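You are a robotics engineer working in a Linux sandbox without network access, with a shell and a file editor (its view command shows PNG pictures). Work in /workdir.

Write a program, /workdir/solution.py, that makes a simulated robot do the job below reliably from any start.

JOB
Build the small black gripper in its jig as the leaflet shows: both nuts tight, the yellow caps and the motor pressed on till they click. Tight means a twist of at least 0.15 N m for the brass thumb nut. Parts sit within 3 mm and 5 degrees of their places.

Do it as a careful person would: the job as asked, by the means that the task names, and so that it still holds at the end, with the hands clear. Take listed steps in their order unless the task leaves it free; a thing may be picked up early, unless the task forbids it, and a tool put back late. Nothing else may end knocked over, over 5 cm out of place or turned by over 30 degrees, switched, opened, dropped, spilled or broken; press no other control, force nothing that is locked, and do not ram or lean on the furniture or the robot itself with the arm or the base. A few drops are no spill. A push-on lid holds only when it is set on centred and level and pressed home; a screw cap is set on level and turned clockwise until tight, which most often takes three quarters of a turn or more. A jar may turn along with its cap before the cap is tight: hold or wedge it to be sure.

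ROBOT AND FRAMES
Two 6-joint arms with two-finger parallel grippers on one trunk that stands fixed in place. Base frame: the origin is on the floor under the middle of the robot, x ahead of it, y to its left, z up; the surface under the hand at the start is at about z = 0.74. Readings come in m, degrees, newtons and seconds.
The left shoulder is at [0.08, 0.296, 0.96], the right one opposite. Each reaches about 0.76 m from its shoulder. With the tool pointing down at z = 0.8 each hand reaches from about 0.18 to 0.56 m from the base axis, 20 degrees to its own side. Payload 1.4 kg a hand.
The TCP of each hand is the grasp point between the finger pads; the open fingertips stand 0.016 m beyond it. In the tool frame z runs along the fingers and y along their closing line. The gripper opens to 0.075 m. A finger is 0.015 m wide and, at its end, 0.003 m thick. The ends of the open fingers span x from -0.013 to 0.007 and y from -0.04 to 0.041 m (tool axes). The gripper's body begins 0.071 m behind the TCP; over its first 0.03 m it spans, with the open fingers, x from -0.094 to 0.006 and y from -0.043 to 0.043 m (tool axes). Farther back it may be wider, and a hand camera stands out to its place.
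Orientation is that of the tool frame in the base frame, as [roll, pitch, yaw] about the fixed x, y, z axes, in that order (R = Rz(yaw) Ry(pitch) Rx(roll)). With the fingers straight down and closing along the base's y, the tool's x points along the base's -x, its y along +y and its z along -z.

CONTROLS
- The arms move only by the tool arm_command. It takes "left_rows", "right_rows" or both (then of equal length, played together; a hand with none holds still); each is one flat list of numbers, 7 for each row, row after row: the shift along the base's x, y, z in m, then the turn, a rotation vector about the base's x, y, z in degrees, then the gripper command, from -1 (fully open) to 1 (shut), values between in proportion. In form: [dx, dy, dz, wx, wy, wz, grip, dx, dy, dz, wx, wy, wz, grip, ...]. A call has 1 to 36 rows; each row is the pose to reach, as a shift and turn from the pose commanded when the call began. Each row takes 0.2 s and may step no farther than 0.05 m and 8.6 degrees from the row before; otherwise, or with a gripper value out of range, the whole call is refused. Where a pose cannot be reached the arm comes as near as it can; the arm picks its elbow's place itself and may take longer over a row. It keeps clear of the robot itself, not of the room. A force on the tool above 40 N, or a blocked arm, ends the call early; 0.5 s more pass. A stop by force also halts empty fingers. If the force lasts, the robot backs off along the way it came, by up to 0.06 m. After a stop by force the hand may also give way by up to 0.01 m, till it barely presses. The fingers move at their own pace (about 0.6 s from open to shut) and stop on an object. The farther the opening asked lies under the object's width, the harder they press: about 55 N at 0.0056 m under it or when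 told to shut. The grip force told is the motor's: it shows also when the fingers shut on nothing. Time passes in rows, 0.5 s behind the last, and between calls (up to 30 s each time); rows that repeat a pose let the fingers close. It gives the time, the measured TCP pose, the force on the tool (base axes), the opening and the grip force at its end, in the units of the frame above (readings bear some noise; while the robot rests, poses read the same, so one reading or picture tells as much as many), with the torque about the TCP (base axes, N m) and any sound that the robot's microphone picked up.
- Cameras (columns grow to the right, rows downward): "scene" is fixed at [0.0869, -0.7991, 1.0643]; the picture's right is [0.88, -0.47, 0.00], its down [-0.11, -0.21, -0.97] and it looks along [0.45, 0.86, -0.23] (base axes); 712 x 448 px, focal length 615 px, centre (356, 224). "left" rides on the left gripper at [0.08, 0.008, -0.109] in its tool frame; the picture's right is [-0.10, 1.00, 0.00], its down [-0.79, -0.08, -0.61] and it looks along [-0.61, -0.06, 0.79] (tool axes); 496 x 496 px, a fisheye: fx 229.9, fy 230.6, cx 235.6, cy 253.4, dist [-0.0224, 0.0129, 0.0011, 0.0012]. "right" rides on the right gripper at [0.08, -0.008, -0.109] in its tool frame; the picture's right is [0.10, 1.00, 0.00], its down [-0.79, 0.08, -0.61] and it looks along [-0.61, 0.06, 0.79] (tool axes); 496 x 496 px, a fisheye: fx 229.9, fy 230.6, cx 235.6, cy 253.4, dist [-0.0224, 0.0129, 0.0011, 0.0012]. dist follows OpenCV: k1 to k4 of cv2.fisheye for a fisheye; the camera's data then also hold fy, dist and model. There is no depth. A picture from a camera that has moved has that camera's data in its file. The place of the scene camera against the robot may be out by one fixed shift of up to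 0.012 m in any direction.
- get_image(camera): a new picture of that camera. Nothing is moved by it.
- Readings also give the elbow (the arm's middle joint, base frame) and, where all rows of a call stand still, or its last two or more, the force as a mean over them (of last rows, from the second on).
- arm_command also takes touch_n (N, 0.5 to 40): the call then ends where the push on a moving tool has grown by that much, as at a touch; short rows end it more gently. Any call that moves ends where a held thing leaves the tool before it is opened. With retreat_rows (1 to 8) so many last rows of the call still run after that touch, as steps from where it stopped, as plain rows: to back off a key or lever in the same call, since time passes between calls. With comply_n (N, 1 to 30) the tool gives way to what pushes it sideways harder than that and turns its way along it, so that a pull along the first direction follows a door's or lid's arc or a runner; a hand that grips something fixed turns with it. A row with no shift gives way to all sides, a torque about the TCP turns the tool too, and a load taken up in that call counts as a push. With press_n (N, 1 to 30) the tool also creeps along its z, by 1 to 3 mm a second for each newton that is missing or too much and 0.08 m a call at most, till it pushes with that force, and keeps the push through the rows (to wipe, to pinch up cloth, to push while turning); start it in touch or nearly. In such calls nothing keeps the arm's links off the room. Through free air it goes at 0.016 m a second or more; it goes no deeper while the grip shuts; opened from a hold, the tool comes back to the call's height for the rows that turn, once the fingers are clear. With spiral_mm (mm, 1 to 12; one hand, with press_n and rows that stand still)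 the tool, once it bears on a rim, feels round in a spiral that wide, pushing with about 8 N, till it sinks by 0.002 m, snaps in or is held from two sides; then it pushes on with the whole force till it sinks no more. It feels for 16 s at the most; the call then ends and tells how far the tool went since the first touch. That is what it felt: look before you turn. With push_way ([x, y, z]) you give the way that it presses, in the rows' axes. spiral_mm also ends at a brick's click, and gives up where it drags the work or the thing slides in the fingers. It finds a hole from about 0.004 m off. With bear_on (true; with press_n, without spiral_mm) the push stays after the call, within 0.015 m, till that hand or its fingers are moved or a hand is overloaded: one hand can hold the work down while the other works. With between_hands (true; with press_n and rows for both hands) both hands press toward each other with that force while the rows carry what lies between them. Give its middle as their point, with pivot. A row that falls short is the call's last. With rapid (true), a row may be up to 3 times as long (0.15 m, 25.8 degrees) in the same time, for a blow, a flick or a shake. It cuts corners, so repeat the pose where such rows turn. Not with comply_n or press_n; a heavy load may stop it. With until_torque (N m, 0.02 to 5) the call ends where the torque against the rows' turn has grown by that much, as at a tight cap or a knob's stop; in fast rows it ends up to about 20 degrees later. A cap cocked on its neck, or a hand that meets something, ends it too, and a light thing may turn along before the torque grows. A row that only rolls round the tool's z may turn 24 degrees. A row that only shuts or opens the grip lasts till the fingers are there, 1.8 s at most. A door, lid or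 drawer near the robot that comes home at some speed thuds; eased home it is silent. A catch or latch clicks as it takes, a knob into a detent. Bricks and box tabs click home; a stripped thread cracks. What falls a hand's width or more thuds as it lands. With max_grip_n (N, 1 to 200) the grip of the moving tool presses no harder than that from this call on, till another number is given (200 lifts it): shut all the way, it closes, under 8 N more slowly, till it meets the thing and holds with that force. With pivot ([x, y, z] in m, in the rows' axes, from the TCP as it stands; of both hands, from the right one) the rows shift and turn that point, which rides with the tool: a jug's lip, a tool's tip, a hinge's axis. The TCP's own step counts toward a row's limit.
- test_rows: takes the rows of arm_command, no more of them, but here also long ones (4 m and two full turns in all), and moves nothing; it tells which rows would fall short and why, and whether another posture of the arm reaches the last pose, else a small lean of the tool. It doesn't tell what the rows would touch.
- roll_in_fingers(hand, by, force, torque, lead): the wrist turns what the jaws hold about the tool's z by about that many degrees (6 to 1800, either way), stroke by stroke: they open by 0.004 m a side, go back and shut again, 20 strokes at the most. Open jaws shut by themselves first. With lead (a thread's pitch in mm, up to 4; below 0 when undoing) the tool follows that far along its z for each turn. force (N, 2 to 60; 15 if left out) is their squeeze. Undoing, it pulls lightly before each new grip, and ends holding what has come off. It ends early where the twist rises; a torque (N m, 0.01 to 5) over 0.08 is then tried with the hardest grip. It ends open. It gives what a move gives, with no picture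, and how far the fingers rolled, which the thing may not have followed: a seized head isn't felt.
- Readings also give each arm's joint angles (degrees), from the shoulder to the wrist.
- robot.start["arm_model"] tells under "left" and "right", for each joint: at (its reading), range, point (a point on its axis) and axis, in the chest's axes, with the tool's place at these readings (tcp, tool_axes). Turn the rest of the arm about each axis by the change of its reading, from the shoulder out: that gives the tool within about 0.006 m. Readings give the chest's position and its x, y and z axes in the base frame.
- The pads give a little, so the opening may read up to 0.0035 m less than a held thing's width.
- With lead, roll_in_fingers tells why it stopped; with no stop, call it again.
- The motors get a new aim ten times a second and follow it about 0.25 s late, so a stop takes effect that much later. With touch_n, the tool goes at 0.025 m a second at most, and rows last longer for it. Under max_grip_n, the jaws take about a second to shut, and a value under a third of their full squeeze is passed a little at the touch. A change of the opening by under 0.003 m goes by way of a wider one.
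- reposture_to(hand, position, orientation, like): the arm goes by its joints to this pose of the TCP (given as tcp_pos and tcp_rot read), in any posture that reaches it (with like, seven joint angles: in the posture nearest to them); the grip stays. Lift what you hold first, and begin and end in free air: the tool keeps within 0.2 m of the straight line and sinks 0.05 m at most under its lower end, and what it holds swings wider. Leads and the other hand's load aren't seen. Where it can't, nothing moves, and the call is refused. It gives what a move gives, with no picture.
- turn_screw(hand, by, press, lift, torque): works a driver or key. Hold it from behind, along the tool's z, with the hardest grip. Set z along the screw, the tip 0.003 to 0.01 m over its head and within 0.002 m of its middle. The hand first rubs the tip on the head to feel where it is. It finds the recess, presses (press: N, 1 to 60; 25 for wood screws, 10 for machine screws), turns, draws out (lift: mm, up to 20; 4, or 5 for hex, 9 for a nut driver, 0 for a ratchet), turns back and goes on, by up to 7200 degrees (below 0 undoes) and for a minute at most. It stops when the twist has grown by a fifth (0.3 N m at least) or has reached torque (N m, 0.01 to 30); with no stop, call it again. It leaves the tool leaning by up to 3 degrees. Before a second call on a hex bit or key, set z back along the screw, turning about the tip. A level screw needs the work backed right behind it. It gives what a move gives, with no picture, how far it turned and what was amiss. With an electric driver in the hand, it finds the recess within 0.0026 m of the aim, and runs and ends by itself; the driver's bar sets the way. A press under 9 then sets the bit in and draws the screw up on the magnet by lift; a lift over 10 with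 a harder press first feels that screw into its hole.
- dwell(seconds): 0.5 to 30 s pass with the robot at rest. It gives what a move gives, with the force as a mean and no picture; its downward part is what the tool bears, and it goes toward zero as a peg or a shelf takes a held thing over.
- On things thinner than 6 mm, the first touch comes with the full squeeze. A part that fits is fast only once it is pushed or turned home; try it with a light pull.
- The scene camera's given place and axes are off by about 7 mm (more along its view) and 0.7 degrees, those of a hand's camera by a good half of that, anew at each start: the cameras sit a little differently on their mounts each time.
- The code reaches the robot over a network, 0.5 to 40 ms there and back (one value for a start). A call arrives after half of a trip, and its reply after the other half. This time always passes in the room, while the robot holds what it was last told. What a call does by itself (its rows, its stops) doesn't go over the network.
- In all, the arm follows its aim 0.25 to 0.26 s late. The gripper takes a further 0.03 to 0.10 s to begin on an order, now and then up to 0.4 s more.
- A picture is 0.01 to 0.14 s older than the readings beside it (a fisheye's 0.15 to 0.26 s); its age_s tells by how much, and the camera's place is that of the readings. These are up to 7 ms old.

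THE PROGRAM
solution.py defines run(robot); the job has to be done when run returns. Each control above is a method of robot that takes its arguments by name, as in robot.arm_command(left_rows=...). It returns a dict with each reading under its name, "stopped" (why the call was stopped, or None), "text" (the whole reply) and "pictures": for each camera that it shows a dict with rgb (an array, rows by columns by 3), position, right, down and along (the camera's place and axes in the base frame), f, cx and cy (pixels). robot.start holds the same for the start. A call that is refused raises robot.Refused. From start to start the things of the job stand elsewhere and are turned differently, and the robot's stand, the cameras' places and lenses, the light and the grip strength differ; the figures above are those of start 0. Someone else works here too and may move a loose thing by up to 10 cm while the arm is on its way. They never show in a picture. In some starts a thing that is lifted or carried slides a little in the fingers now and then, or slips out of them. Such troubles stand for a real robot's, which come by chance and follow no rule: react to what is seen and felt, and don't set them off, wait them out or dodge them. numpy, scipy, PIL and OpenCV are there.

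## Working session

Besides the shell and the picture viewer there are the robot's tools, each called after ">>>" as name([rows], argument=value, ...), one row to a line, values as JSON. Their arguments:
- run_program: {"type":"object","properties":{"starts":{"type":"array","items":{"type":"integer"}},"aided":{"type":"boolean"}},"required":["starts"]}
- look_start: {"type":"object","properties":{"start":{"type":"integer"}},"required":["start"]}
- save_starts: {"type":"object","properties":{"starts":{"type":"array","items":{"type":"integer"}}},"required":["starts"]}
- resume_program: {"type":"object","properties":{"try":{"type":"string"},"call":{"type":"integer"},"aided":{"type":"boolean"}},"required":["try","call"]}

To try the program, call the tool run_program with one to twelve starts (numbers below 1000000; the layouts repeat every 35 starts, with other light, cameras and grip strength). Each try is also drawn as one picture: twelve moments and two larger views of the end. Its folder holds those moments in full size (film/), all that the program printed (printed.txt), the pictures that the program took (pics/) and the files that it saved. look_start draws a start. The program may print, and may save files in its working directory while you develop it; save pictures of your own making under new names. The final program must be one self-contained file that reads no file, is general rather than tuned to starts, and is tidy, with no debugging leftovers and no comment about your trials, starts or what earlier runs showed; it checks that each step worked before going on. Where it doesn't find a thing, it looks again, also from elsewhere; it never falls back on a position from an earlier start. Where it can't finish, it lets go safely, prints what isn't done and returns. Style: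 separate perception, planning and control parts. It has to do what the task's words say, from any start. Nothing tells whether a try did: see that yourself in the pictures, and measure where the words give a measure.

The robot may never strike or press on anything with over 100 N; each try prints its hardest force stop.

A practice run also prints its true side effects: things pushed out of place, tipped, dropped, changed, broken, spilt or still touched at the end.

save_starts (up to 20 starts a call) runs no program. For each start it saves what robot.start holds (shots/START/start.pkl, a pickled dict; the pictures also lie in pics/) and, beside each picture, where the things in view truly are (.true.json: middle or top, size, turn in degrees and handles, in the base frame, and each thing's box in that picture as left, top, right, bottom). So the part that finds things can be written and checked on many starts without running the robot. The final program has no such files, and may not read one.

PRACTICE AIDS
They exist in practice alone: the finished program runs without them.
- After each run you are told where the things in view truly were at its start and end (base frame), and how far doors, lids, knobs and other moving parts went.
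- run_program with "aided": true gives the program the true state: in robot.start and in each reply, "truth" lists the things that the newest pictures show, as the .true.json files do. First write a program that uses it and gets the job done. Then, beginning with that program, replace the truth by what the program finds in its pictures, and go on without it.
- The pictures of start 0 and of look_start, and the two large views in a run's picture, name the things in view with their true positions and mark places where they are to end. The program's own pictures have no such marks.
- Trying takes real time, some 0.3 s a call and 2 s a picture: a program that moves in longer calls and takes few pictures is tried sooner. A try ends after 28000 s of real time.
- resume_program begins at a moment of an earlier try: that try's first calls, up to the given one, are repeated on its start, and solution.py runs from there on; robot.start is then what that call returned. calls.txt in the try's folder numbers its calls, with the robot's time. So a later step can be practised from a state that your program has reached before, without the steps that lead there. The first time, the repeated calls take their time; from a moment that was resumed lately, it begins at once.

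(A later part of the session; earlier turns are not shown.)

```bash
cd /workdir; cat src/i_grasps.py src/j_routes.py src/m_rig.py
```

```text
# ======================================================================================
# Planning: the leaflet's steps, and grasps that take a part to its seat
# ======================================================================================


class Step:
    """A part's seat in the jig (mm, degrees), and how far it goes down over its pins.

    The anchors are what it has to meet, each as the label of an earlier step and a point.
    """

    def __init__(self, label, kind, at, level, yaw, depth, anchors):
        self.label, self.kind, self.depth = label, kind, depth * MM
        self.seat = flat_pose(*np.multiply(at, MM), level * MM, yaw * DEG)
        self.anchors = [(base, np.r_[point, level] * MM) for base, point in anchors]


def leaflet_steps():
    sides = {"left": np.array([-1, 1]), "right": np.array([1, 1])}
    knuckle, joint = GEAR_PIN + LINK_ARM, IDLER_PIN + LINK_ARM
    steps = [Step("body", BODY, (0, 0), 0, 0, 5, [("jig", (0, 0))])]
    for name, kinds, at in (("gear link", (BRASS_LINK, STEEL_LINK), GEAR_PIN), ("idler link", (IDLER, IDLER), IDLER_PIN)):
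        steps += [Step(f"{side} {name}", kind, at * flip, 8, 90 + (LINK_ANGLE - 90) * flip[0], 12.5,
                       [("body", at * flip)] * 9 + [("jig", (at + LINK_ARM) * flip)])
                  for (side, flip), kind in zip(sides.items(), kinds)]
    steps += [Step("sensor", SENSOR, SENSOR_SEAT, 8, 0, 6, [("body", SENSOR_SEAT)]),
              Step("pinion", PINION, PINION_PIN, 8, 0, 7, [("body", PINION_PIN)])]
    steps += [Step(f"{side} finger", kind, knuckle * flip, 15, 0, 16,
                   [(f"{side} gear link", knuckle * flip), (f"{side} idler link", joint * flip)])
              for (side, flip), kind in zip(sides.items(), (LEFT_FINGER, RIGHT_FINGER))]
    steps += [Step(f"{side} {name} cap", CAP, at * flip, 22, 0, 9, [(f"{side} {name} link", at * flip)])
              for side, flip in sides.items() for name, at in (("idler", joint), ("gear", knuckle))]
    steps += [Step(f"{side} pad", PAD, (knuckle + FINGER_TAB) * flip, 22, 0, 18, [(f"{side} finger", (knuckle + FINGER_TAB) * flip)])
              for side, flip in sides.items()]
    steps += [Step("cover", COVER, (0, 0), 16, 0, 18, [("body", STUD * flip) for flip in sides.values()])]
    steps += [Step(f"{side} nut", NUT, STUD * flip, 22, 0, 12, [("body", STUD * flip)]) for side, flip in sides.items()]
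    return {step.label: step for step in steps + [Step("motor", MOTOR, PINION_PIN, 22, 0, 8, [("body", PINION_PIN)])]}


STEPS = leaflet_steps()


def seat_on(step, jig, bases):
    """The step's seat, moved along with the parts that it rests on."""
    drawn = np.array([point for _, point in step.anchors])
    found = np.array([apply(inverse(jig.place) @ bases[base].place @ inverse(STEPS[base].seat), point) if base in bases else point
                      for base, point in step.anchors])
    found[:, 2] = drawn[:, 2]
    turn = np.angle(complex(*(found[-1] - found[0])[:2]) * complex(*(drawn[-1] - drawn[0])[:2]).conjugate() + 1e-12)
    return jig.place @ pose(found.mean(0), rot_z(turn)) @ pose(-drawn.mean(0)) @ step.seat


def flats(at, heading, width, level=0, cost=0.0):
    """Holds on two parallel faces: place (mm), heading (degrees), width, finger tips' level, cost."""
    return [(at, heading + turn, width, level, cost) for turn in (0, 180)]


def all_round(at, width, level, cost=0.0, pitch=20, first=0):
    return [(at, heading, width, level, cost) for heading in np.arange(first, first + 360, pitch)]


def mirrored_holds(holds):
    return [((-x, y), 180 - heading, *rest) for (x, y), heading, *rest in holds]


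WING_HOLDS = flats((28, -14), 0, 54) + flats((-28, -14), 0, 54)
PIN_HOLDS = all_round((42, 0), 5.8, 10.5, 1.6)
GEAR_LINK_HOLDS = flats((29, 0), 0, 13) + all_round((0, 0), 34.5, 0, 0.1, 22.5, 5.75) + PIN_HOLDS
FINGER_HOLDS = (flats((-4.2, 12), 109.1, 14.8) + flats((-17.5, 37.9), 123.6, 14, cost=0.4)
                + flats(FINGER_TAB, 90, 6, 11, 1.2) + flats(FINGER_TAB, 0, 22, 11, 1.5))
HOLDS = {
    BODY: WING_HOLDS + flats((0, -53), 90, 29, 6) + flats((0, 22), 90, 34, cost=0.4),
    BRASS_LINK: GEAR_LINK_HOLDS,
    STEEL_LINK: GEAR_LINK_HOLDS,
    IDLER: flats((15, 0), 0, 13) + flats((22, 0), 0, 13, cost=0.1) + PIN_HOLDS,
    SENSOR: [((0, 0), 0, 14, 0, 0), ((0, 0), 90, 24, 0, 0)],
    PINION: [((0, 0), heading, 8, 10.5, 0) for heading in (0, 18)],
    LEFT_FINGER: mirrored_holds(FINGER_HOLDS),
    RIGHT_FINGER: FINGER_HOLDS,
    CAP: [((0, 0), 0, 14, 0, 0)],
    PAD: [((0, 0), 90, 15, 0, 0), ((0, 0), 0, 30, 0, 0.1)],
    COVER: WING_HOLDS + flats((0, 22), 90, 34, cost=0.4),
    NUT: [((0, 0), 0, 24, 0, 0)],
    MOTOR: [((0, 0), 0, 25.3, 22, 0)],
}
TILTS = np.array([-20, -10, 0, 10, 17, 24, 30, 35, 40, 45, 50]) * DEG
HOVER = 0.05
LAST_DROP = 2 * MM


class Grasp:
    """A hand, and its tool's pose in the part's frame."""

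    def __init__(self, hand, hold, tilt):
        at, heading, width, level, cost = hold
        self.hand, self.tilt, self.width, self.level = hand, tilt, width * MM, level * MM
        self.round = width in (5.8, 8, 34.5)
        self.cost = cost + 0.6 * ((tilt - 8 * DEG) / (40 * DEG)) ** 2
        turn = tool_rotation(heading * DEG, tilt)
        pad = turn @ PAD_POINT
        lowest = (FINGER_TIP @ turn.T)[:, 2].min()
        self.tool = pose(np.r_[np.multiply(at, MM) - pad[:2], self.level - lowest], turn)

    def opening(self, spare):
        return min(self.width + spare, FULL_OPENING)


@functools.lru_cache(maxsize=None)
def grasps_of(kind):
    """All grasps in which the hand keeps clear of the rest of the part."""
    grasps = [Grasp(hand, hold, tilt) for hand in HANDS for hold in HOLDS[kind] for tilt in TILTS]
    places = [apply(grasp.tool, hand_points(round(grasp.width / MM) + 2)) for grasp in grasps]
    return [grasp for grasp, points in zip(grasps, places) if (kind.shape.height_at(points) <= points[:, 2] + 0.5 * MM).all()]


def alike(kind, place):
    """All poses in which a part of the kind looks the same as at the place."""
    return [place @ flat_pose(0, 0, 0, yaw) for yaw in np.arange(0, 2 * np.pi - 1e-6, kind.period or 20 * DEG)]


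def grasp_costs(arms, terrain, grasps, places, spare):
    """The cost of each grasp (columns) on the part at each place (rows); infinite if impossible."""
    tools = np.array(places)[:, None] @ np.array([grasp.tool for grasp in grasps])
    costs = np.full(tools.shape[:2], np.inf)
    for hand, opening in {(grasp.hand, grasp.opening(spare)) for grasp in grasps}:
        group = np.flatnonzero([(grasp.hand, grasp.opening(spare)) == (hand, opening) for grasp in grasps])
        leeway = np.minimum(arms[hand].leeway(tools[:, group]), arms[hand].leeway(pose(HOVER * UP) @ tools[:, group]))
        rows, columns = np.nonzero(leeway > 3 * DEG)
        clearance = terrain.clearance(tools[rows, group[columns]], hand_points(round(opening / MM)))
        costs[rows, group[columns]] = (np.array([np.inf, 1.0, 0.3, 0.0])[clearance]
                                       + np.maximum(1 - leeway[rows, columns] / (25 * DEG), 0) ** 2)
    return costs + [grasp.cost for grasp in grasps]


def resting_spots(terrain, table, part):
    """Free spots across the table where the part can be put down to be taken anew."""
    room, places = terrain.room(table), terrain.COARSE.places
    need, spots = part.kind.shape.radius + 8 * MM, []
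    for wish in ((0.33, 0.0), (0.38, 0.17), (0.38, -0.17), (0.4, 0.33), (0.4, -0.33)):
        liking = np.where(room > need, np.minimum(room - need, 0.025) - 0.25 * length(places - wish), -np.inf)
        if liking.max() > -0.04:
            spots.append(places.reshape(-1, 2)[liking.argmax()])
    return spots


class Transfer:
    """One carry: the grasp, and the part's pose before and after."""

    def __init__(self, grasp, source, goal, final):
        self.grasp, self.source, self.goal, self.final = grasp, source, goal, final


def plan_transfer(arms, terrain, table, part, seat, avoid=()):
    """The cost of the best way to the seat, by way of the table if need be, and its first carry."""
    kind, grasps = part.kind, grasps_of(part.kind)
    stops = [alike(kind, part.place), alike(kind, raised(seat, LAST_DROP))]
    tables = [grasp_costs(arms, terrain, grasps, places, spare) for places, spare in zip(stops, (14 * MM, 6 * MM))]
    tables[0] += [1.5 * list(avoid).count(grasp) for grasp in grasps]
    tables[1] *= 2
    if (tables[0].min(0) + tables[1].min(0)).min() > tables[0].min() + tables[1].min() + 1:
        for spot in resting_spots(terrain, table, part):
            for yaw in np.arange(0, kind.period or 1e-6, 30 * DEG):
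                stops.append(alike(kind, flat_pose(*spot, TABLE, yaw) @ pose(-kind.shape.middle * (1, 1, 0))))
                tables.append(grasp_costs(arms, terrain, grasps, stops[-1], 14 * MM))
    costs = np.array([table.min(0) for table in tables])
    carries = np.array([(row + costs).min(1) for row in costs]) + 1
    np.fill_diagonal(carries, np.inf)
    to_go = np.where(np.arange(len(stops)) == 1, 0, np.inf)
    for _ in range(3):
        to_go = np.minimum(to_go, (carries + to_go).min(1))
    stop = (carries[0] + to_go).argmin()
    chosen = (costs[0] + costs[stop]).argmin()
    source, goal = (stops[i][tables[i][:, chosen].argmin()] for i in (0, stop))
    return carries[0, stop] + to_go[stop], Transfer(grasps[chosen], source, raised(goal, -LAST_DROP * (stop == 1)), stop == 1)


# ======================================================================================
# Planning: routes and viewpoints
# ======================================================================================


def rest_pose(arm):
    return arm.station(20 * DEG * OUTWARD[arm.hand], 0.27, 0.215, 12 * DEG)


def survey_poses(arms):
    """Stations from which the two hands, side by side, see the whole table."""
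    stations = [(0.27, 40, 12), (0.27, 0, 12), (0.27, -40, 12), (0.46, -30, 20), (0.48, 0, 22), (0.46, 30, 20)]
    return [{hand: arm.station(bearing * DEG, reach, 0.215, tilt * DEG) for hand, arm in arms.items()}
            for reach, bearing, tilt in stations]


def calibration_poses(arm, jig):
    """Views of the jig from nearby, with the wrist turned in various ways."""
    side, poses = OUTWARD[arm.hand], []
    offsets = lattice((0.135, 0.03), (0.21, 0.03), (0.02, 0.02)) + (-0.06, 0, 0.12)
    for turn, tilt, roll in ((0, 35, 0), (-45, 22, 15), (-60, 15, -15), (0, 10, 0), (60, 15, 15), (45, 22, -15)):
        rotation = tool_rotation(arm.bearing(jig.middle) + turn * DEG * side, tilt * DEG, roll * DEG * side)
        tools = np.array([pose(jig.place[:3, 3] + offset, rotation) for offset in offsets])
        tools = tools[arm.leeway(tools) > 4 * DEG]
        if len(tools):
            rays = np.array([apply(inverse(tool @ arm.mount()), jig.middle) for tool in tools])
            poses.append(tools[np.argmin(length(unit(rays) - (0, -0.5, 0.86)) + 2 * length(rays))])
    return poses


def plan_route(arm, terrain, start, goal, points, other_limb):
    """Waypoints on which the points that ride with the tool pass clear of everything, or None."""
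    def drawn_back(tool, back, up):
        return pose(up * UP - rot_z(arm.bearing(tool[:3, 3])) @ (back, 0, 0)) @ tool

    def gap(tool):
        return other_limb.query(limb_points(arm, tool), distance_upper_bound=0.1)[0].min()

    def clear(corners):
        if arm.leeway(np.array(corners[1:])).min() < 1.5 * DEG:
            return False
        joints = arm.joints_for(np.array(corners))
        path = np.vstack([np.linspace(a, b, int(abs(b - a).max() / DEG) + 2) for a, b in zip(joints, joints[1:])])
        tools = np.array([arm.tool(angles) for angles in path])
        from_ends = np.minimum(*(abs(path - joints[end]).max(1) for end in (0, -1)))
        sunk = tools.copy()
        sunk[:, 2, 3] -= np.minimum(from_ends * 0.1, 12 * MM)
        return (terrain.clearance(sunk, points) >= np.minimum(from_ends // (1.5 * DEG), 3)).all() \
            and all(gap(tool) > least_gap for tool in tools[::4])

    least_gap = min(0.03, 0.8 * gap(start))
    detours = [(0, 0), (0, 0.03), (0.03, 0.06), (0.08, 0.02), (0.08, 0.09), (0.15, 0.15)]
    vias = [[drawn_back(tool, *detour) for tool, detour in zip((start, goal), pair) if any(detour)]
            for pair in sorted(itertools.product(detours, repeat=2), key=np.sum)]
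    return next((via + [goal] for via in vias + [[rest_pose(arm)]] if clear([start] + via + [goal])), None)


def observer_poses(arm, terrain, part, worker, opening, worker_limb):
    """Poses from which the arm's camera sees the part from aside, the most telling first.

    They are ranked by how much they tell about its place along the worker's line of sight.
    """
    sight = unit(part.middle - apply(worker, arm.drawn_mount[:3, 3]))
    into_part, into_worker, choices = inverse(part.place), inverse(worker), []
    for azimuth, elevation in itertools.product(np.arange(-180, 180, 12) * DEG, np.array([25, 37, 50]) * DEG):
        way = rot_z(azimuth) @ rot_y(elevation) @ (1, 0, 0)
        turns = [tool_rotation(azimuth + swivel * DEG, tilt) for swivel in (0, -20, 20, -40, 40) for tilt in TILTS[2::2]]
        turns = [turn for turn in turns if -0.36 < way @ turn[:, 0] < 0.15 and abs(way @ turn[:, 1]) < 0.55]
        telling = None
        for distance in (0.16, 0.19, 0.22, 0.26, 0.31):
            eye = part.middle - distance * way
            tools = np.array([pose(eye - turn @ arm.drawn_mount[:3, 3], turn) for turn in turns])
            tools = tools[(arm.leeway(tools) > 4 * DEG) & (tools[:, 2, 3] > TABLE + 0.05)
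                          & ((tools[:, 1, 3] - worker[1, 3]) * OUTWARD[arm.hand] > 0)]
            if len(tools) and telling is None:
                edges = part.kind.shape.edges_from(apply(into_part, eye))
                hidden = hand_hulls(round(opening / MM)).hides(apply(into_worker @ part.place, edges.points), apply(into_worker, eye))
                across = np.cross(edges.tangents[~hidden] @ part.place[:3, :3].T, way)
                telling = np.sum((across @ sight) ** 2 / (length(across) + 1e-6)) / (len(across) + 40)
            choices += [(telling / distance ** 2, tool) for tool in tools]
    for _, tool in sorted(choices, key=lambda choice: -choice[0]):
        if worker_limb.query(limb_points(arm, tool), distance_upper_bound=0.1)[0].min() > 0.04 \
                and terrain.clearance(raised(tool, -0.015)[None], hand_points(75))[0] == 3:
            yield tool


# ======================================================================================
# Control: moving the arms
# ======================================================================================


class Setback(Exception):
    """A step did not work out this time."""


class Rig:
    """The robot's two arms, driven in true poses."""

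    ROW_SHIFT, ROW_TURN = 0.04, 7.5 * DEG
    FRICTION = np.array([0.13, 0.4, 0.15, 0.12, 0.22, 0.25]) * DEG

    def __init__(self, robot):
        self.robot, self.reading = robot, robot.start
        self.arms = {hand: Arm(hand, robot.start["chest position"]) for hand in HANDS}
        self.aim = {hand: self._read_pose(hand) for hand in HANDS}
        self.joints = {hand: self.arms[hand].backward(self.aim[hand]) for hand in HANDS}
        self.trend = {hand: np.zeros(6) for hand in HANDS}
        self.grip = {hand: FULL_OPENING for hand in HANDS}
        self.lag = {hand: np.zeros(6) for hand in HANDS}
        self.heard = ""

    def _read_pose(self, hand):
        turn = Rotation.from_euler("xyz", self.reading[hand + "_tcp_rot"], degrees=True)
        return pose(self.reading[hand + "_tcp_pos"], turn.as_matrix())

    def tool(self, hand):
        return self.arms[hand].tool(self.joints[hand], self.trend[hand])

    def opening(self, hand):
        return self.reading[hand + "_gripper_width"]

    def force(self, hand):
        return np.array(self.reading.get(hand + "_mean force", self.reading[hand + "_wrist_force"]))

    def look(self, hand):
        picture = self.robot.get_image(camera=hand)["pictures"][hand]
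        return View(picture, self.arms[hand], self.joints[hand], self.trend[hand], self.opening(hand))

    def play(self, routes, **options):
        """Sends routes of motor angles, one row each. Returns False if the robot cut them short."""
        count = max(len(route) for route in routes.values())
        for first in range(0, count, 36):
            rows, aims = {}, {}
            for hand, route in routes.items():
                poses = [self.arms[hand].forward(route[min(i, len(route) - 1)]) for i in range(first, min(first + 36, count))]
                steps = np.array([difference(aim, self.aim[hand]) for aim in poses]) / (1, 1, 1, DEG, DEG, DEG)
                grips = np.full(len(poses), 1 - 2 * self.grip[hand] / FULL_OPENING)
                rows[hand + "_rows"], aims[hand] = np.c_[steps.round(7), grips].ravel().tolist(), poses[-1]
            self.reading = self.robot.arm_command(**rows, **options)
            for hand, arm in self.arms.items():
                joints = arm.backward(self._read_pose(hand))
                self.trend[hand] = np.clip(self.trend[hand] + (joints - self.joints[hand]) / (0.25 * DEG), -1, 1)
                self.joints[hand] = joints
            if self.reading["stopped"] or "out of reach" in self.reading["text"]:
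                self.aim.update({hand: self._read_pose(hand) for hand in routes})
                return False
            self.aim.update(aims)
        return True

    def paced(self, hand, waypoints, speed=1.0):
        """Rows that run through the motor angles from the present aim, easing in and out."""
        arm = self.arms[hand]
        corners = [arm.backward(self.aim[hand])] + list(waypoints)
        path = np.vstack([np.linspace(start, end, int(abs(end - start).max() / (3 * DEG)) + 2)[:-1]
                          for start, end in zip(corners, corners[1:])] + [corners[-1]])
        poses = [arm.forward(joints) for joints in path]
        steps = np.array([difference(after, before) for before, after in zip(poses, poses[1:])])
        times = np.maximum(length(steps[:, :3]) / self.ROW_SHIFT, length(steps[:, 3:]) / self.ROW_TURN) / speed
        times = np.r_[0, np.cumsum(times + 1e-9)]
        rates = np.r_[0.5, np.ones(max(0, int(np.ceil(times[-1] - 1.3)))), 0.6, 0.2] if times[-1] > 0.4 else np.ones(1)
        moments = np.cumsum(rates) / rates.sum() * times[-1]
        return np.stack([np.interp(moments, times, angles) for angles in path.T], 1)

    def follow(self, waypoints, speed=1.0, rest=1):
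        """Moves each hand through its true poses and lets it come to rest."""
        routes = {hand: self.paced(hand, self.arms[hand].joints_for(np.array(poses)), speed)
                  for hand, poses in waypoints.items()}
        if not self.play({hand: np.vstack([route] + [route[-1]] * rest) for hand, route in routes.items()}):
            raise Setback("a move was cut short")

    def aim_for(self, hand, goals):
        """The motor angles to ask for, given the joints' friction and how they lately lagged."""
        joints = self.arms[hand].joints_for(goals) + self.trend[hand] * self.arms[hand].errors[17:]
        if not np.isfinite(joints).all():
            raise Setback("a pose is out of reach")
        return joints + self.lag[hand] + self.FRICTION * np.tanh((joints - self.joints[hand]) / (0.2 * DEG))

    def ease(self, hand, goal, speed, learn=0.0, **options):
        """A fine move to a true pose. Returns the step that is left; learn tells how much to note it."""
        if self.play({hand: self.paced(hand, [self.aim_for(hand, goal)], speed)}, **options):
            wanted, reached = self.arms[hand].joints_for(np.array([goal, self.tool(hand)]))
            self.lag[hand] += learn * np.clip(np.nan_to_num(wanted - reached), -DEG, DEG)
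        return difference(goal, self.tool(hand))

    def set_grip(self, hand, opening, **options):
        """Opens or shuts the fingers, with the arm at ease where it is."""
        self.grip[hand] = opening
        self.play({hand: [self.joints[hand]] * 4}, **options)
```

```bash
cd /workdir; cat src/n_builder.py dev/harness.py dev/x1.py dev/build.py dev/ed.py dev/lg dev/fits.py dev/load.py
```

```text
# ======================================================================================
# Control: doing the job
# ======================================================================================


class Load:
    """A part in a hand: where it sits in the fingers, and where against the hand's reckoned pose."""

    def __init__(self, part, grasp, tool):
        self.part, self.grasp, self.hand = part, grasp, grasp.hand
        self.pivot = pose(PAD_POINT, tool_rotation(0, grasp.tilt).T)
        self.in_hand = inverse(tool) @ part.place
        settled = self.slip() * (1, 0, grasp.level > 0, 0, 1, grasp.round)
        self.in_hand = self.reckoned = self.pivot @ nudged(np.eye(4), settled) @ inverse(grasp.tool @ self.pivot)

    def slip(self):
        """How the part sits against the plan: ahead, aside and up, and turned about these."""
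        return difference(inverse(self.pivot) @ self.in_hand @ self.grasp.tool @ self.pivot, np.eye(4))

    def freedom(self, tool, view):
        self.part.place = tool @ self.in_hand
        yaw = 0.01 if self.part.kind.period == 0 else 5 if self.grasp.round else 0.8
        return Freedom(self.part, np.array([2, 0.5, 2, 0.5, 2.5, yaw]) * UNITS, tool @ self.pivot, view)

    def update(self, place, tool, view):
        self.in_hand, self.reckoned = view.arm.mount() @ inverse(view.camera) @ place, inverse(tool) @ place

    def tool_for(self, place, height):
        return raised(place, height) @ inverse(self.reckoned)


class Builder:
    """Keeps track of where everything is, and works through the leaflet."""

    def __init__(self, robot):
        self.rig = Rig(robot)
        self.arms = self.rig.arms
        self.jig, self.loose, self.built = None, [], {}

    def terrain(self, without=None):
        return Terrain(self.surroundings, [self.jig, *self.built.values(), *(part for part in self.loose if part is not without)])

    def survey(self):
        rig, views = self.rig, []
        for poses in survey_poses(self.arms):
            rig.follow({hand: [tool] for hand, tool in poses.items()})
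            views += [rig.look(hand) for hand in HANDS]
        self.jig = Thing(JIG, calibrate(self.arms, views))
        close_ups = []
        for hand, arm in self.arms.items():
            rig.follow({OTHER[hand]: [rest_pose(self.arms[OTHER[hand]])]})
            for tool in calibration_poses(arm, self.jig):
                rig.follow({hand: [tool]})
                close_ups.append(rig.look(hand))
        self.jig.place = calibrate(self.arms, views + close_ups, self.jig.place)
        wanted = collections.Counter(step.kind for step in STEPS.values())
        self.loose = find_parts(views, Grid((0.16, -0.7), (0.86, 0.7), 2 * MM), wanted, [self.jig])
        self.table, self.surroundings = survey_surroundings(views, Terrain.COARSE, self.loose + [self.jig])

    def limb(self, hand, *tools):
        return cKDTree(np.vstack([limb_points(self.arms[hand], tool) for tool in tools or [self.rig.tool(hand)]]))

    def travel(self, hand, goals, load=None):
        """Moves the hand to the first of the goals to which there is a free way."""
        rig, terrain = self.rig, self.terrain(load and load.part)
        points = hand_points(round(max(rig.grip[hand], rig.opening(hand)) / MM))
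        if load:
            points = np.vstack([points, apply(load.in_hand, load.part.kind.shape.sole[::3])])
        for goal in itertools.islice(goals, 12):
            route = plan_route(self.arms[hand], terrain, rig.tool(hand), goal, points, self.limb(OTHER[hand]))
            if route:
                rig.lag[hand] = np.zeros(6)
                return rig.follow({hand: route}, 0.7 if load else 1.0)
        raise Setback("there is no free way")

    def park(self, hand):
        rest = rest_pose(self.arms[hand])
        self.rig.grip[hand] = FULL_OPENING
        if length(self.rig.tool(hand)[:3, 3] - rest[:3, 3]) > 0.02:
            self.travel(hand, [rest])

    def search(self, part, hand):
        arm, views = self.arms[hand], []
        reach = np.clip(length(part.middle[:2] - arm.base[:2]) - 0.02, 0.27, 0.48)
        for swing in (-18, 18):
            self.travel(hand, [arm.station(arm.bearing(part.middle) + swing * DEG, reach, 0.18, 20 * DEG)])
            views.append(self.rig.look(hand))
        taken = [self.jig] + [other for other in self.loose if other is not part]
        found = find_parts(views, Grid(part.middle[:2] - 0.2, part.middle[:2] + 0.2, 2 * MM), {part.kind: 1}, taken)
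        DEBUG("search", [(thing.middle / MM, thing.score) for thing in found])
        part.place = found[0].place

    def pick(self, part, transfer):
        rig, grasp, hand = self.rig, transfer.grasp, transfer.grasp.hand
        part.place = transfer.source
        self.park(OTHER[hand])
        rig.grip[hand] = FULL_OPENING
        self.travel(hand, [raised(part.place @ grasp.tool, HOVER)])
        place, support = fit_upright(part.kind, part.place, [rig.look(hand)], 4 * MM, 1.5 * MM)
        DEBUG("hover", difference(place, part.place) / U, support)
        if support < 0.35:
            self.search(part, hand)
            raise Setback("the part has been moved")
        part.place = place
        rig.grip[hand] = grasp.opening(14 * MM)
        for height, speed, learn in ((0.022, 0.3, 0.6), (0.008, 0.12, 0.4), (0 if grasp.level else -2.5 * MM, 0.08, 0.0)):
            error = rig.ease(hand, raised(part.place @ grasp.tool, height), speed, learn)
            DEBUG("down", error / U, rig.force(hand))
        rig.set_grip(hand, 0.0)
        DEBUG("shut", rig.opening(hand) / MM, difference(part.place @ grasp.tool, rig.tool(hand)) / U, (part.place[2, 3] - TABLE) / MM)
        if not -3 * MM < rig.opening(hand) - grasp.width < 1.5 * MM:
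            rig.set_grip(hand, min(rig.opening(hand) + 12 * MM, FULL_OPENING))
            rig.ease(hand, raised(part.place @ grasp.tool, HOVER), 0.3)
            raise Setback("the grasp failed")
        load = Load(part, grasp, rig.tool(hand))
        rig.ease(hand, raised(part.place @ grasp.tool, HOVER), 0.3)
        DEBUG("lifted", rig.opening(hand) / MM)
        return load

    def inspect(self, step, part, load=None):
        """Looks with both hands. Returns the part as it is seen, and its seat."""
        rig = self.rig
        views = {hand: rig.look(hand) for hand in HANDS}
        labels = sorted({"body", *(base for base, _ in step.anchors)} & set(self.built))
        freedoms = [Freedom(self.built[label], PLAY_IN_JIG) for label in labels]
        freedoms.append(load.freedom(rig.tool(load.hand), views[load.hand]) if load else Freedom(part, np.array([1, 1, 2, 1, 1, 1.5]) * UNITS))
        hands = [(hand, rig.tool(hand), rig.opening(hand)) for hand in HANDS]
        *bases, seen = fit_work(list(views.values()), self.jig, freedoms, self.built.values(), hands)
        seat = seat_on(step, self.jig, dict(zip(labels, bases)))
        if load:
            load.update(seen.place, rig.tool(load.hand), views[load.hand])
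        into = inverse(self.jig.place)
        DEBUG("watch" if load else "seated", load.slip() / U if load else difference(into @ seen.place, into @ part.place) / U, seen.score, "seat", (difference(into @ seat, step.seat) / U)[[0, 1, 5]])
        return seen, seat

    def set_down(self, load, place):
        rig, hand = self.rig, load.hand
        self.travel(hand, [load.tool_for(place, HOVER)], load)
        rig.ease(hand, load.tool_for(place, 0.012), 0.25, 0.6)
        DEBUG("set", rig.ease(hand, load.tool_for(place, -0.003), 0.08) / U, rig.opening(hand) / MM)
        self.let_go(load)
        load.part.place = place

    def let_go(self, load):
        rig, hand = self.rig, load.hand
        rig.play({hand: [rig.joints[hand]] * 2})
        rig.set_grip(hand, load.grasp.opening(6 * MM))
        rig.ease(hand, raised(rig.tool(hand), 0.015), 0.1)
        rig.ease(hand, raised(rig.tool(hand), HOVER - 0.015), 0.3)

    def post_observer(self, part, hand, tool):
        other, limb = OTHER[hand], self.limb(hand, tool, raised(tool, HOVER))
        self.travel(other, observer_poses(self.arms[other], self.terrain(), part, tool, self.rig.opening(hand), limb))

    def insert(self, step, load, goal):
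        rig, hand, part = self.rig, load.hand, load.part
        turn = inverse(self.jig.place @ step.seat) @ goal
        self.travel(hand, [load.tool_for(goal, HOVER)], load)
        rig.ease(hand, load.tool_for(goal, step.depth + 0.016), 0.2, 0.6)
        self.post_observer(Thing(part.kind, raised(goal, step.depth)), hand, load.tool_for(goal, step.depth))
        for attempt in range(4):
            goal = self.inspect(step, part, load)[1] @ turn
            DEBUG("near", rig.ease(hand, load.tool_for(goal, step.depth + 0.006), 0.06, 0.5) / U, rig.opening(hand) / MM)
            goal = self.inspect(step, part, load)[1] @ turn
            DEBUG("near", rig.ease(hand, load.tool_for(goal, step.depth + 0.002), 0.04, 0.4) / U)
            if step.kind in (CAP, NUT, MOTOR) and attempt == 0:
                SAVE(self, "above " + step.label, step.label, load, goal)
            for height in sorted({max(step.depth - 0.007, -0.003), -0.003}, reverse=True):
                tool = load.tool_for(goal, height)
                error = rig.ease(hand, tool, 0.03)
                DEBUG("in", error / U, "height", (height - error[2]) / MM, rig.force(hand))
                if height - error[2] > max(height, 0) + 3 * MM:
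                    radii = np.r_[np.linspace(0.5, 3, 26), 2, 1, 0, 0] * MM
                    rig.play({hand: rig.aim_for(hand, np.array([pose(rot_z(0.9 * i) @ (radius, 0, 0)) @ tool for i, radius in enumerate(radii)]))})
                    error = difference(tool, rig.tool(hand))
                    DEBUG("dither", error / U, "height", (height - error[2]) / MM, rig.force(hand))
                if height - error[2] > max(height, 0) + 3 * MM:
                    break
            seen, seat = self.inspect(step, part, load)
            DEBUG("held at", difference(seen.place, seat @ turn) / U)
            if height - error[2] < (3 * MM if step.kind not in (CAP, NUT, MOTOR) else step.depth - 2 * MM):
                self.let_go(load)
                part.place = goal
                self.inspect(step, part)
                return
            rig.ease(hand, load.tool_for(goal, step.depth + 0.016), 0.1)
        raise RuntimeError("it does not go on")

    def do_step(self, step):
        for attempt in range(7):
            seat = self.jig.place @ step.seat
            plans = [(*plan_transfer(self.arms, self.terrain(part), self.table, part, seat), part)
                     for part in self.loose if part.kind is step.kind]
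            cost, transfer, part = min(plans, key=lambda plan: plan[0])
            DEBUG("==", step.label, transfer.grasp.hand, transfer.grasp.width / MM, transfer.grasp.tilt / DEG, transfer.final, cost)
            assert cost < np.inf
            try:
                load = self.pick(part, transfer)
            except Setback as setback:
                DEBUG("setback", setback)
                continue
            if not transfer.final:
                self.set_down(load, transfer.goal)
                continue
            self.insert(step, load, transfer.goal)
            self.loose.remove(part)
            self.built[step.label] = Thing(step.kind, seat)
            return
        raise RuntimeError("gave up")



# ---- development harness (not part of the final program) ----
import pickle as _pk, time as _time, os as _os, glob as _glob, json as _json, traceback as _tb
np.set_printoptions(precision=1, suppress=True, linewidth=220, floatmode='fixed')
U = np.r_[[MM] * 3, [DEG] * 3]
_log = None; _rec = None
def DEBUG(*a, **k):
    if a: print('%3d' % _rec.n, *[('%.2f' % v if isinstance(v, float) else v) for v in a], file=_log, flush=True)
    if 'fit' in k:
        views, sights, x = k['fit']; ims = []
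        last = list(sights.values())[-1]
        for i, v in enumerate(views):
            c = v.project(apply(last[i].pose_of(x), last[i].shape.middle)); sc = 3 if last[i].shape.radius < 0.04 else 2
            M = np.array([[-sc, 0, 190 + sc * c[0]], [0, -sc, 120 + sc * c[1]]])
            im = cv2.warpAffine(v.rgb[..., ::-1], M, (380, 260), flags=cv2.INTER_CUBIC); im = (255 * (im / 255.) ** 0.7).astype('u1'); raw = im.copy()
            for ss in sights.values():
                if ss[i].count:
                    for q in ss[i].project(x) @ M[:, :2].T + M[:, 2]:
                        cv2.circle(im, tuple(np.round(q * 8).astype(int)), 3, (255, 0, 255) if ss is last else (255, 255, 0), -1, cv2.LINE_AA, 3)
            ims += [raw, im]
        cv2.imwrite('fit%04d.jpg' % _rec.n, np.hstack(ims), [cv2.IMWRITE_JPEG_QUALITY, 93])
class _P(_pk.Pickler):
    def persistent_id(s, o):
        if isinstance(o, Kind): return ('kind', o.name)
        if isinstance(o, _Rec): return ('robot', 0)
        if isinstance(o, type) and globals().get(o.__name__) is o and o.__module__ == Kind.__module__: return ('class', o.__name__)
class _Un(_pk.Unpickler):
    def persistent_load(s, p):
        if p[0] == 'robot': return _rec
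        if p[0] == 'class': return globals()[p[1]]
        return [k for k in globals().values() if isinstance(k, Kind) and k.name == p[1]][0]
class _Rec:
    def __init__(s, robot):
        s._r = robot; s.start = robot.start; s.Refused = robot.Refused; s.n = 0; s.last = robot.start
        s._f = open('calls.pkl', 'wb'); _pk.dump(('start', {}, robot.start), s._f)
    def __getattr__(s, name):
        if name.startswith('_'): raise AttributeError(name)
        def call(**k):
            o = getattr(s._r, name)(**k); s.n += 1
            _pk.dump((name, k, o), s._f); s._f.flush(); s.last = o
            if name != 'get_image':
                extra = [l for l in o['text'].split('\n') if not l.startswith(('left_', 'right_', 'chest', 'time', 'stops so far')) and 'joints allow' not in l]
                if extra: DEBUG('   [t=%.0f]' % o.get('time_s', 0), ' | '.join(extra)[:400])
            return o
        return call
def _key(o): return '%s_%s' % ('_'.join('%.3f' % v for v in o['left_tcp_pos']), '_'.join('%.3f' % v for v in o['right_tcp_pos']))
def SAVE(b, tag, *extra):
    if 'time_s' not in _rec.last: b.rig.reading = _rec.dwell(seconds=0.5)
    o = _rec.last
    with open('state%04d.pkl' % _rec.n, 'wb') as f: _P(f).dump((_rec.n, b, extra))
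    with open('/workdir/runs/index.txt', 'a') as f: print(_os.path.abspath('state%04d.pkl' % _rec.n), *o['left_tcp_pos'], *o['right_tcp_pos'], o['time_s'] * 1e-4, file=f)
    DEBUG('SAVED', tag, 't=%.0f' % o['time_s'])
def run(robot):
    global _log, _rec
    cv2.setNumThreads(1); t = _time.time(); _log = open('log.txt', 'w'); _rec = _Rec(robot); o = robot.start
    try:
        if o['time_s'] > 0:
            rows = [l.split() for l in open('/workdir/runs/index.txt')][::-1]
            gap, f = min((length(np.array(r[1:], float) - np.r_[o['left_tcp_pos'], o['right_tcp_pos'], o['time_s'] * 1e-4]), r[0]) for r in rows)
            _rec.n, b, extra = _Un(open(f, 'rb')).load(); DEBUG('resumed', f, gap * 1000)
        else:
            b, extra = Builder(_rec), (); b.survey(); SAVE(b, 'survey')
        experiment(b, *extra)
    except Exception:
        DEBUG(_tb.format_exc()); print(_tb.format_exc()[-90:])
    print('real %.0f cpu %.0f' % (_time.time() - t, _time.process_time()))
def experiment(b):
    for step in STEPS.values():
        if step.label not in b.built: b.do_step(step); SAVE(b, step.label)
import glob,sys
s=''.join(open(f).read() for f in sorted(glob.glob('/workdir/src/*.py'),key=lambda f:f.replace('c_arm','c_u')))
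for extra in sys.argv[1:]: s+=open(f'/workdir/dev/{extra}.py').read()
open('/workdir/solution.py','w').write(s.rstrip()+'\n')
import glob
def _f(n): return glob.glob(f'/workdir/src/{n}*.py')[0] if '/' not in n else '/workdir/'+n
def rep(n,a,b):
    s=open(_f(n)).read();assert s.count(a)==1,(n,s.count(a),a[:80]);open(_f(n),'w').write(s.replace(a,b))
def span(n,a,b,new):
    s=open(_f(n)).read();assert s.count(a)==1,(n,s.count(a),a);i=s.index(a);j=s.index(b,i+1) if b else len(s);open(_f(n),'w').write(s[:i]+new+s[j:])
#!/bin/bash
sed -e 's/  */ /g; s/\[ /[/g; s/-0\.0\b/0/g; s/\b0\.0\b/0/g; s/\b0\././g' /workdir/runs/$1/log.txt | awk -v a=${2:-0} -v b=${3:-99999} '($1+0>0) && ($1>=a && $1<=b)' | cut -c1-${W:-220}
import cv2,sys,numpy as np
ims=[];run=None
for a in sys.argv[1:]:
    if '_' in a: run=a
    else: ims.append(cv2.imread(f'/workdir/runs/{run}/fit{int(a):04d}.jpg'))
w=max(i.shape[1] for i in ims)
cv2.imwrite('/tmp/a.png',np.vstack([np.pad(i,((0,0),(0,w-i.shape[1]),(0,0))) for i in ims]))
import glob,pickle,sys,time
for _f in sorted(glob.glob('/workdir/src/*.py'),key=lambda f:f.replace('c_arm','c_u')): exec(compile(open(_f).read(),_f,'exec'))
np.set_printoptions(precision=2,suppress=True,linewidth=220)
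U=np.r_[[MM]*3,[DEG]*3]
def DEBUG(*a,**k):
    if a: print(*a)
def calls(run):
    f=open(glob.glob(f'/workdir/runs/{run}/calls.pkl')[0],'rb')
    while True:
        try: yield pickle.load(f)
        except EOFError: return
def montage(ims,n,f='/tmp/a.png'):
    ims=list(ims)
    while len(ims)%n: ims.append(ims[0]*0)
    cv2.imwrite(f,np.vstack([np.hstack(ims[i:i+n]) for i in range(0,len(ims),n)]))
def draw(view,sights,scale=3,crop=None,centre=None,gamma=1):
    im=cv2.resize(view.rgb[...,::-1],None,fx=scale,fy=scale,interpolation=cv2.INTER_CUBIC)
    if gamma!=1: im=(255*(im/255.)**gamma).astype('u1')
    for s in sights:
        for q,m in zip(s.pixels,s.edges.materials): cv2.circle(im,tuple(np.round(((q+0.5)*scale-0.5)*8).astype(int)),5,(0,0,255) if MATERIALS[m] not in('crease','red') else (255,255,0),-1,cv2.LINE_AA,3)
    if crop:
        if centre is None: P=sights[-1].pixels;centre=(P.min(0)+P.max(0))/2
        im=cv2.getRectSubPix(im,(crop,crop),tuple(map(float,np.array(centre)*scale)))
    return cv2.rotate(im,cv2.ROTATE_180)
class Fake:
    """ideal robot, for checking moves"""
    class Refused(Exception): pass
    def __init__(s,n=0):
        s.start=pickle.load(open(f'/workdir/shots/{n}/start.pkl','rb'));s.o=dict(s.start,stopped=None,text='');s.t=0
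    def get_image(s,camera): return s.start
    def arm_command(s,**k):
        for h in HANDS:
            if h+'_rows' in k:
                r=np.array(k[h+'_rows']).reshape(-1,7);assert np.isfinite(r).all();d=np.diff(np.vstack([np.zeros(7),r]),axis=0);assert length(d[:,:3]).max()<0.05
                s.o[h+'_tcp_pos']=s.o[h+'_tcp_pos']+r[-1,:3];s.o[h+'_tcp_rot']=(Rotation.from_rotvec(r[-1,3:6],degrees=True)*Rotation.from_euler('xyz',s.o[h+'_tcp_rot'],degrees=True)).as_euler('xyz',degrees=True)
        s.t+=0.5+0.2*len(r);return s.o
class Replay:
    """answers with the recorded replies"""
    class Refused(Exception): pass
    def __init__(s,run): s.it=calls(run);s.start=next(s.it)[2];s.n=0
    def _next(s,name):
        n,k,o=next(s.it);s.n+=1;assert n==name,(s.n,n,name);s.args=k;return o
    def get_image(s,**k): return s._next('get_image')
    def arm_command(s,**k): return s._next('arm_command')
def truth(n):
    import json;T={}
    for f in glob.glob(f'/workdir/shots/{n%35}/pics/*.true.json'):
        for t in json.load(open(f))['things']: T[t['name'],tuple(t['centre'])]=t
    return list(T.values())
NAMES={'gripper body':'body','left gripper finger':'left finger','right gripper finger':'right finger','finger pad':'pad','drive pinion':'pinion','gear sensor':'sensor','gripper cover':'cover','pin cap':'cap','brass thumb nut':'nut','gripper motor':'motor'}
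def true_parts(n):
    out=[]
    for t in truth(n):
        k=NAMES.get(t['name'],t['name'])
        if k in SHAPES: out.append((k,flat_pose(*t['centre'][:2],TABLE,t['yaw']*DEG)@pose(-SHAPES[k].middle*[1,1,0])))
    return out
KINDS={k.name:k for k in list(globals().values()) if isinstance(k,Kind)}
def survey(n):
    arms,views,jig,_=pickle.load(open(f'/tmp/sv{n}.pkl','rb'))
    return arms,views,Thing(JIG,jig),[Thing(KINDS[k],p) for k,p in pickle.load(open(f'/tmp/parts{n}.pkl','rb'))]
class _Un(pickle.Unpickler):
    def persistent_load(s,p): return None if p[0]=='robot' else globals()[p[1]] if p[0]=='class' else KINDS[p[1]]
def state(run,n=99999):
    fs=[f for f in sorted(glob.glob(f'/workdir/runs/{run}/state*.pkl')) if int(f[-8:-4])<=n] or sorted(glob.glob(f'/workdir/runs/{run}/state*.pkl'))[:1]
    return _Un(open(fs[-1],'rb')).load()[1]
def first_call(run):
    l=open(f'/workdir/runs/{run}/log.txt').readline().split()
    return int(l[0]) if l[1]=='resumed' else 0
def history(run,arms=None):
    """yields n, name, args, reply, rig (state after the call), view"""
    it=calls(run);r=Replay(run);rig=Rig(r);rig.arms=arms or state(run).arms;next(it)
    for n,(name,k,o) in enumerate(it,1+first_call(run)):
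        v=None
        if name=='get_image': h=k['camera'];v=View(o['pictures'][h],rig.arms[h],rig.joints[h],rig.trend[h],rig.opening(h))
        elif 'left_tcp_pos' in o:
            rig.reading=o
            for h,arm in rig.arms.items():
                j=arm.backward(rig._read_pose(h));rig.trend[h]=np.clip(rig.trend[h]+(j-rig.joints[h])/(0.25*DEG),-1,1);rig.joints[h]=j
        yield n,name,k,o,rig,v
def crop(v,centre,sc=4,size=(380,300),pts=(),gamma=.6):
    c=v.pixels_of(np.asarray(centre));M=np.array([[-sc,0,size[0]/2+sc*c[0]],[0,-sc,size[1]/2+sc*c[1]]])
    im=cv2.warpAffine(v.rgb[...,::-1],M,size,flags=cv2.INTER_CUBIC);im=(255*(im/255.)**gamma).astype('u1')
    for P,col in zip(pts,((255,0,255),(255,255,0),(0,255,0),(0,0,255))):
        for q in v.pixels_of(P)@M[:,:2].T+M[:,2]: cv2.circle(im,tuple(np.round(q*8).astype(int)),4,col,-1,cv2.LINE_AA,3)
    return im
```

```bash
cd /workdir; grep -c . runs/011_start36/log.txt; grep -n "SAVED\|==" runs/011_start36/log.txt | cut -c1-100; grep "SAVED" runs/011_start41/log.txt | tr '\n' ';'
```

```text
318
1: 45 SAVED survey t=70
2: 45 == body left 29.00 10.00 True 1.00
18: 73 SAVED body t=108
19: 73 == left gear link left 34.50 17.00 True 1.39
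35:101 SAVED left gear link t=150
36:101 == right gear link right 13.00 0.00 True 1.21
52:129 SAVED right gear link t=196
53:129 == left idler link right 13.00 10.00 False 2.89
61:145 == left idler link right 13.00 24.00 True 1.89
78:173 SAVED left idler link t=282
79:173 == right idler link left 13.00 10.00 False 3.00
83:180 == right idler link left 5.80 30.00 False 6.45
91:194 == right idler link left 13.00 24.00 True 1.89
107:221 SAVED right idler link t=355
108:221 == sensor left 24.00 17.00 True 1.71
124:249 SAVED sensor t=396
125:249 == pinion left 8.00 0.00 True 1.61
141:277 SAVED pinion t=439
142:277 == left finger left 14.00 35.00 False 3.54
150:292 == left finger left 14.80 17.00 True 1.18
166:319 SAVED left finger t=508
167:319 == right finger right 14.80 17.00 True 1.11
191:358 SAVED right finger t=572
192:358 == left idler cap left 14.00 24.00 True 1.29
203:375 SAVED above left idler cap t=602
209:386 SAVED left idler cap t=615
210:386 == left gear cap left 14.00 17.00 True 1.09
221:403 SAVED above left gear cap t=642
229:415 SAVED left gear cap t=660
230:415 == right idler cap right 14.00 17.00 True 1.09
241:432 SAVED above right idler cap t=689
247:443 SAVED right idler cap t=704
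248:443 == right gear cap left 14.00 30.00 True 1.54
259:460 SAVED above right gear cap t=735
266:472 SAVED right gear cap t=754
267:472 == left pad left 15.00 35.00 True 1.82
 45 SAVED survey t=72; 73 SAVED body t=112;101 SAVED left gear link t=153;167 SAVED right gear link t=261;195 SAVED left idler link t=304;238 SAVED right idler link t=377;281 SAVED sensor t=450;310 SAVED pinion t=498;365 SAVED left finger t=596;407 SAVED right finger t=668;424 SAVED above left idler cap t=696;435 SAVED left idler cap t=708;452 SAVED above left gear cap t=737;463 SAVED left gear cap t=749;495 SAVED above right idler cap t=808;506 SAVED right idler cap t=820;538 SAVED above right gear cap t=878;
```

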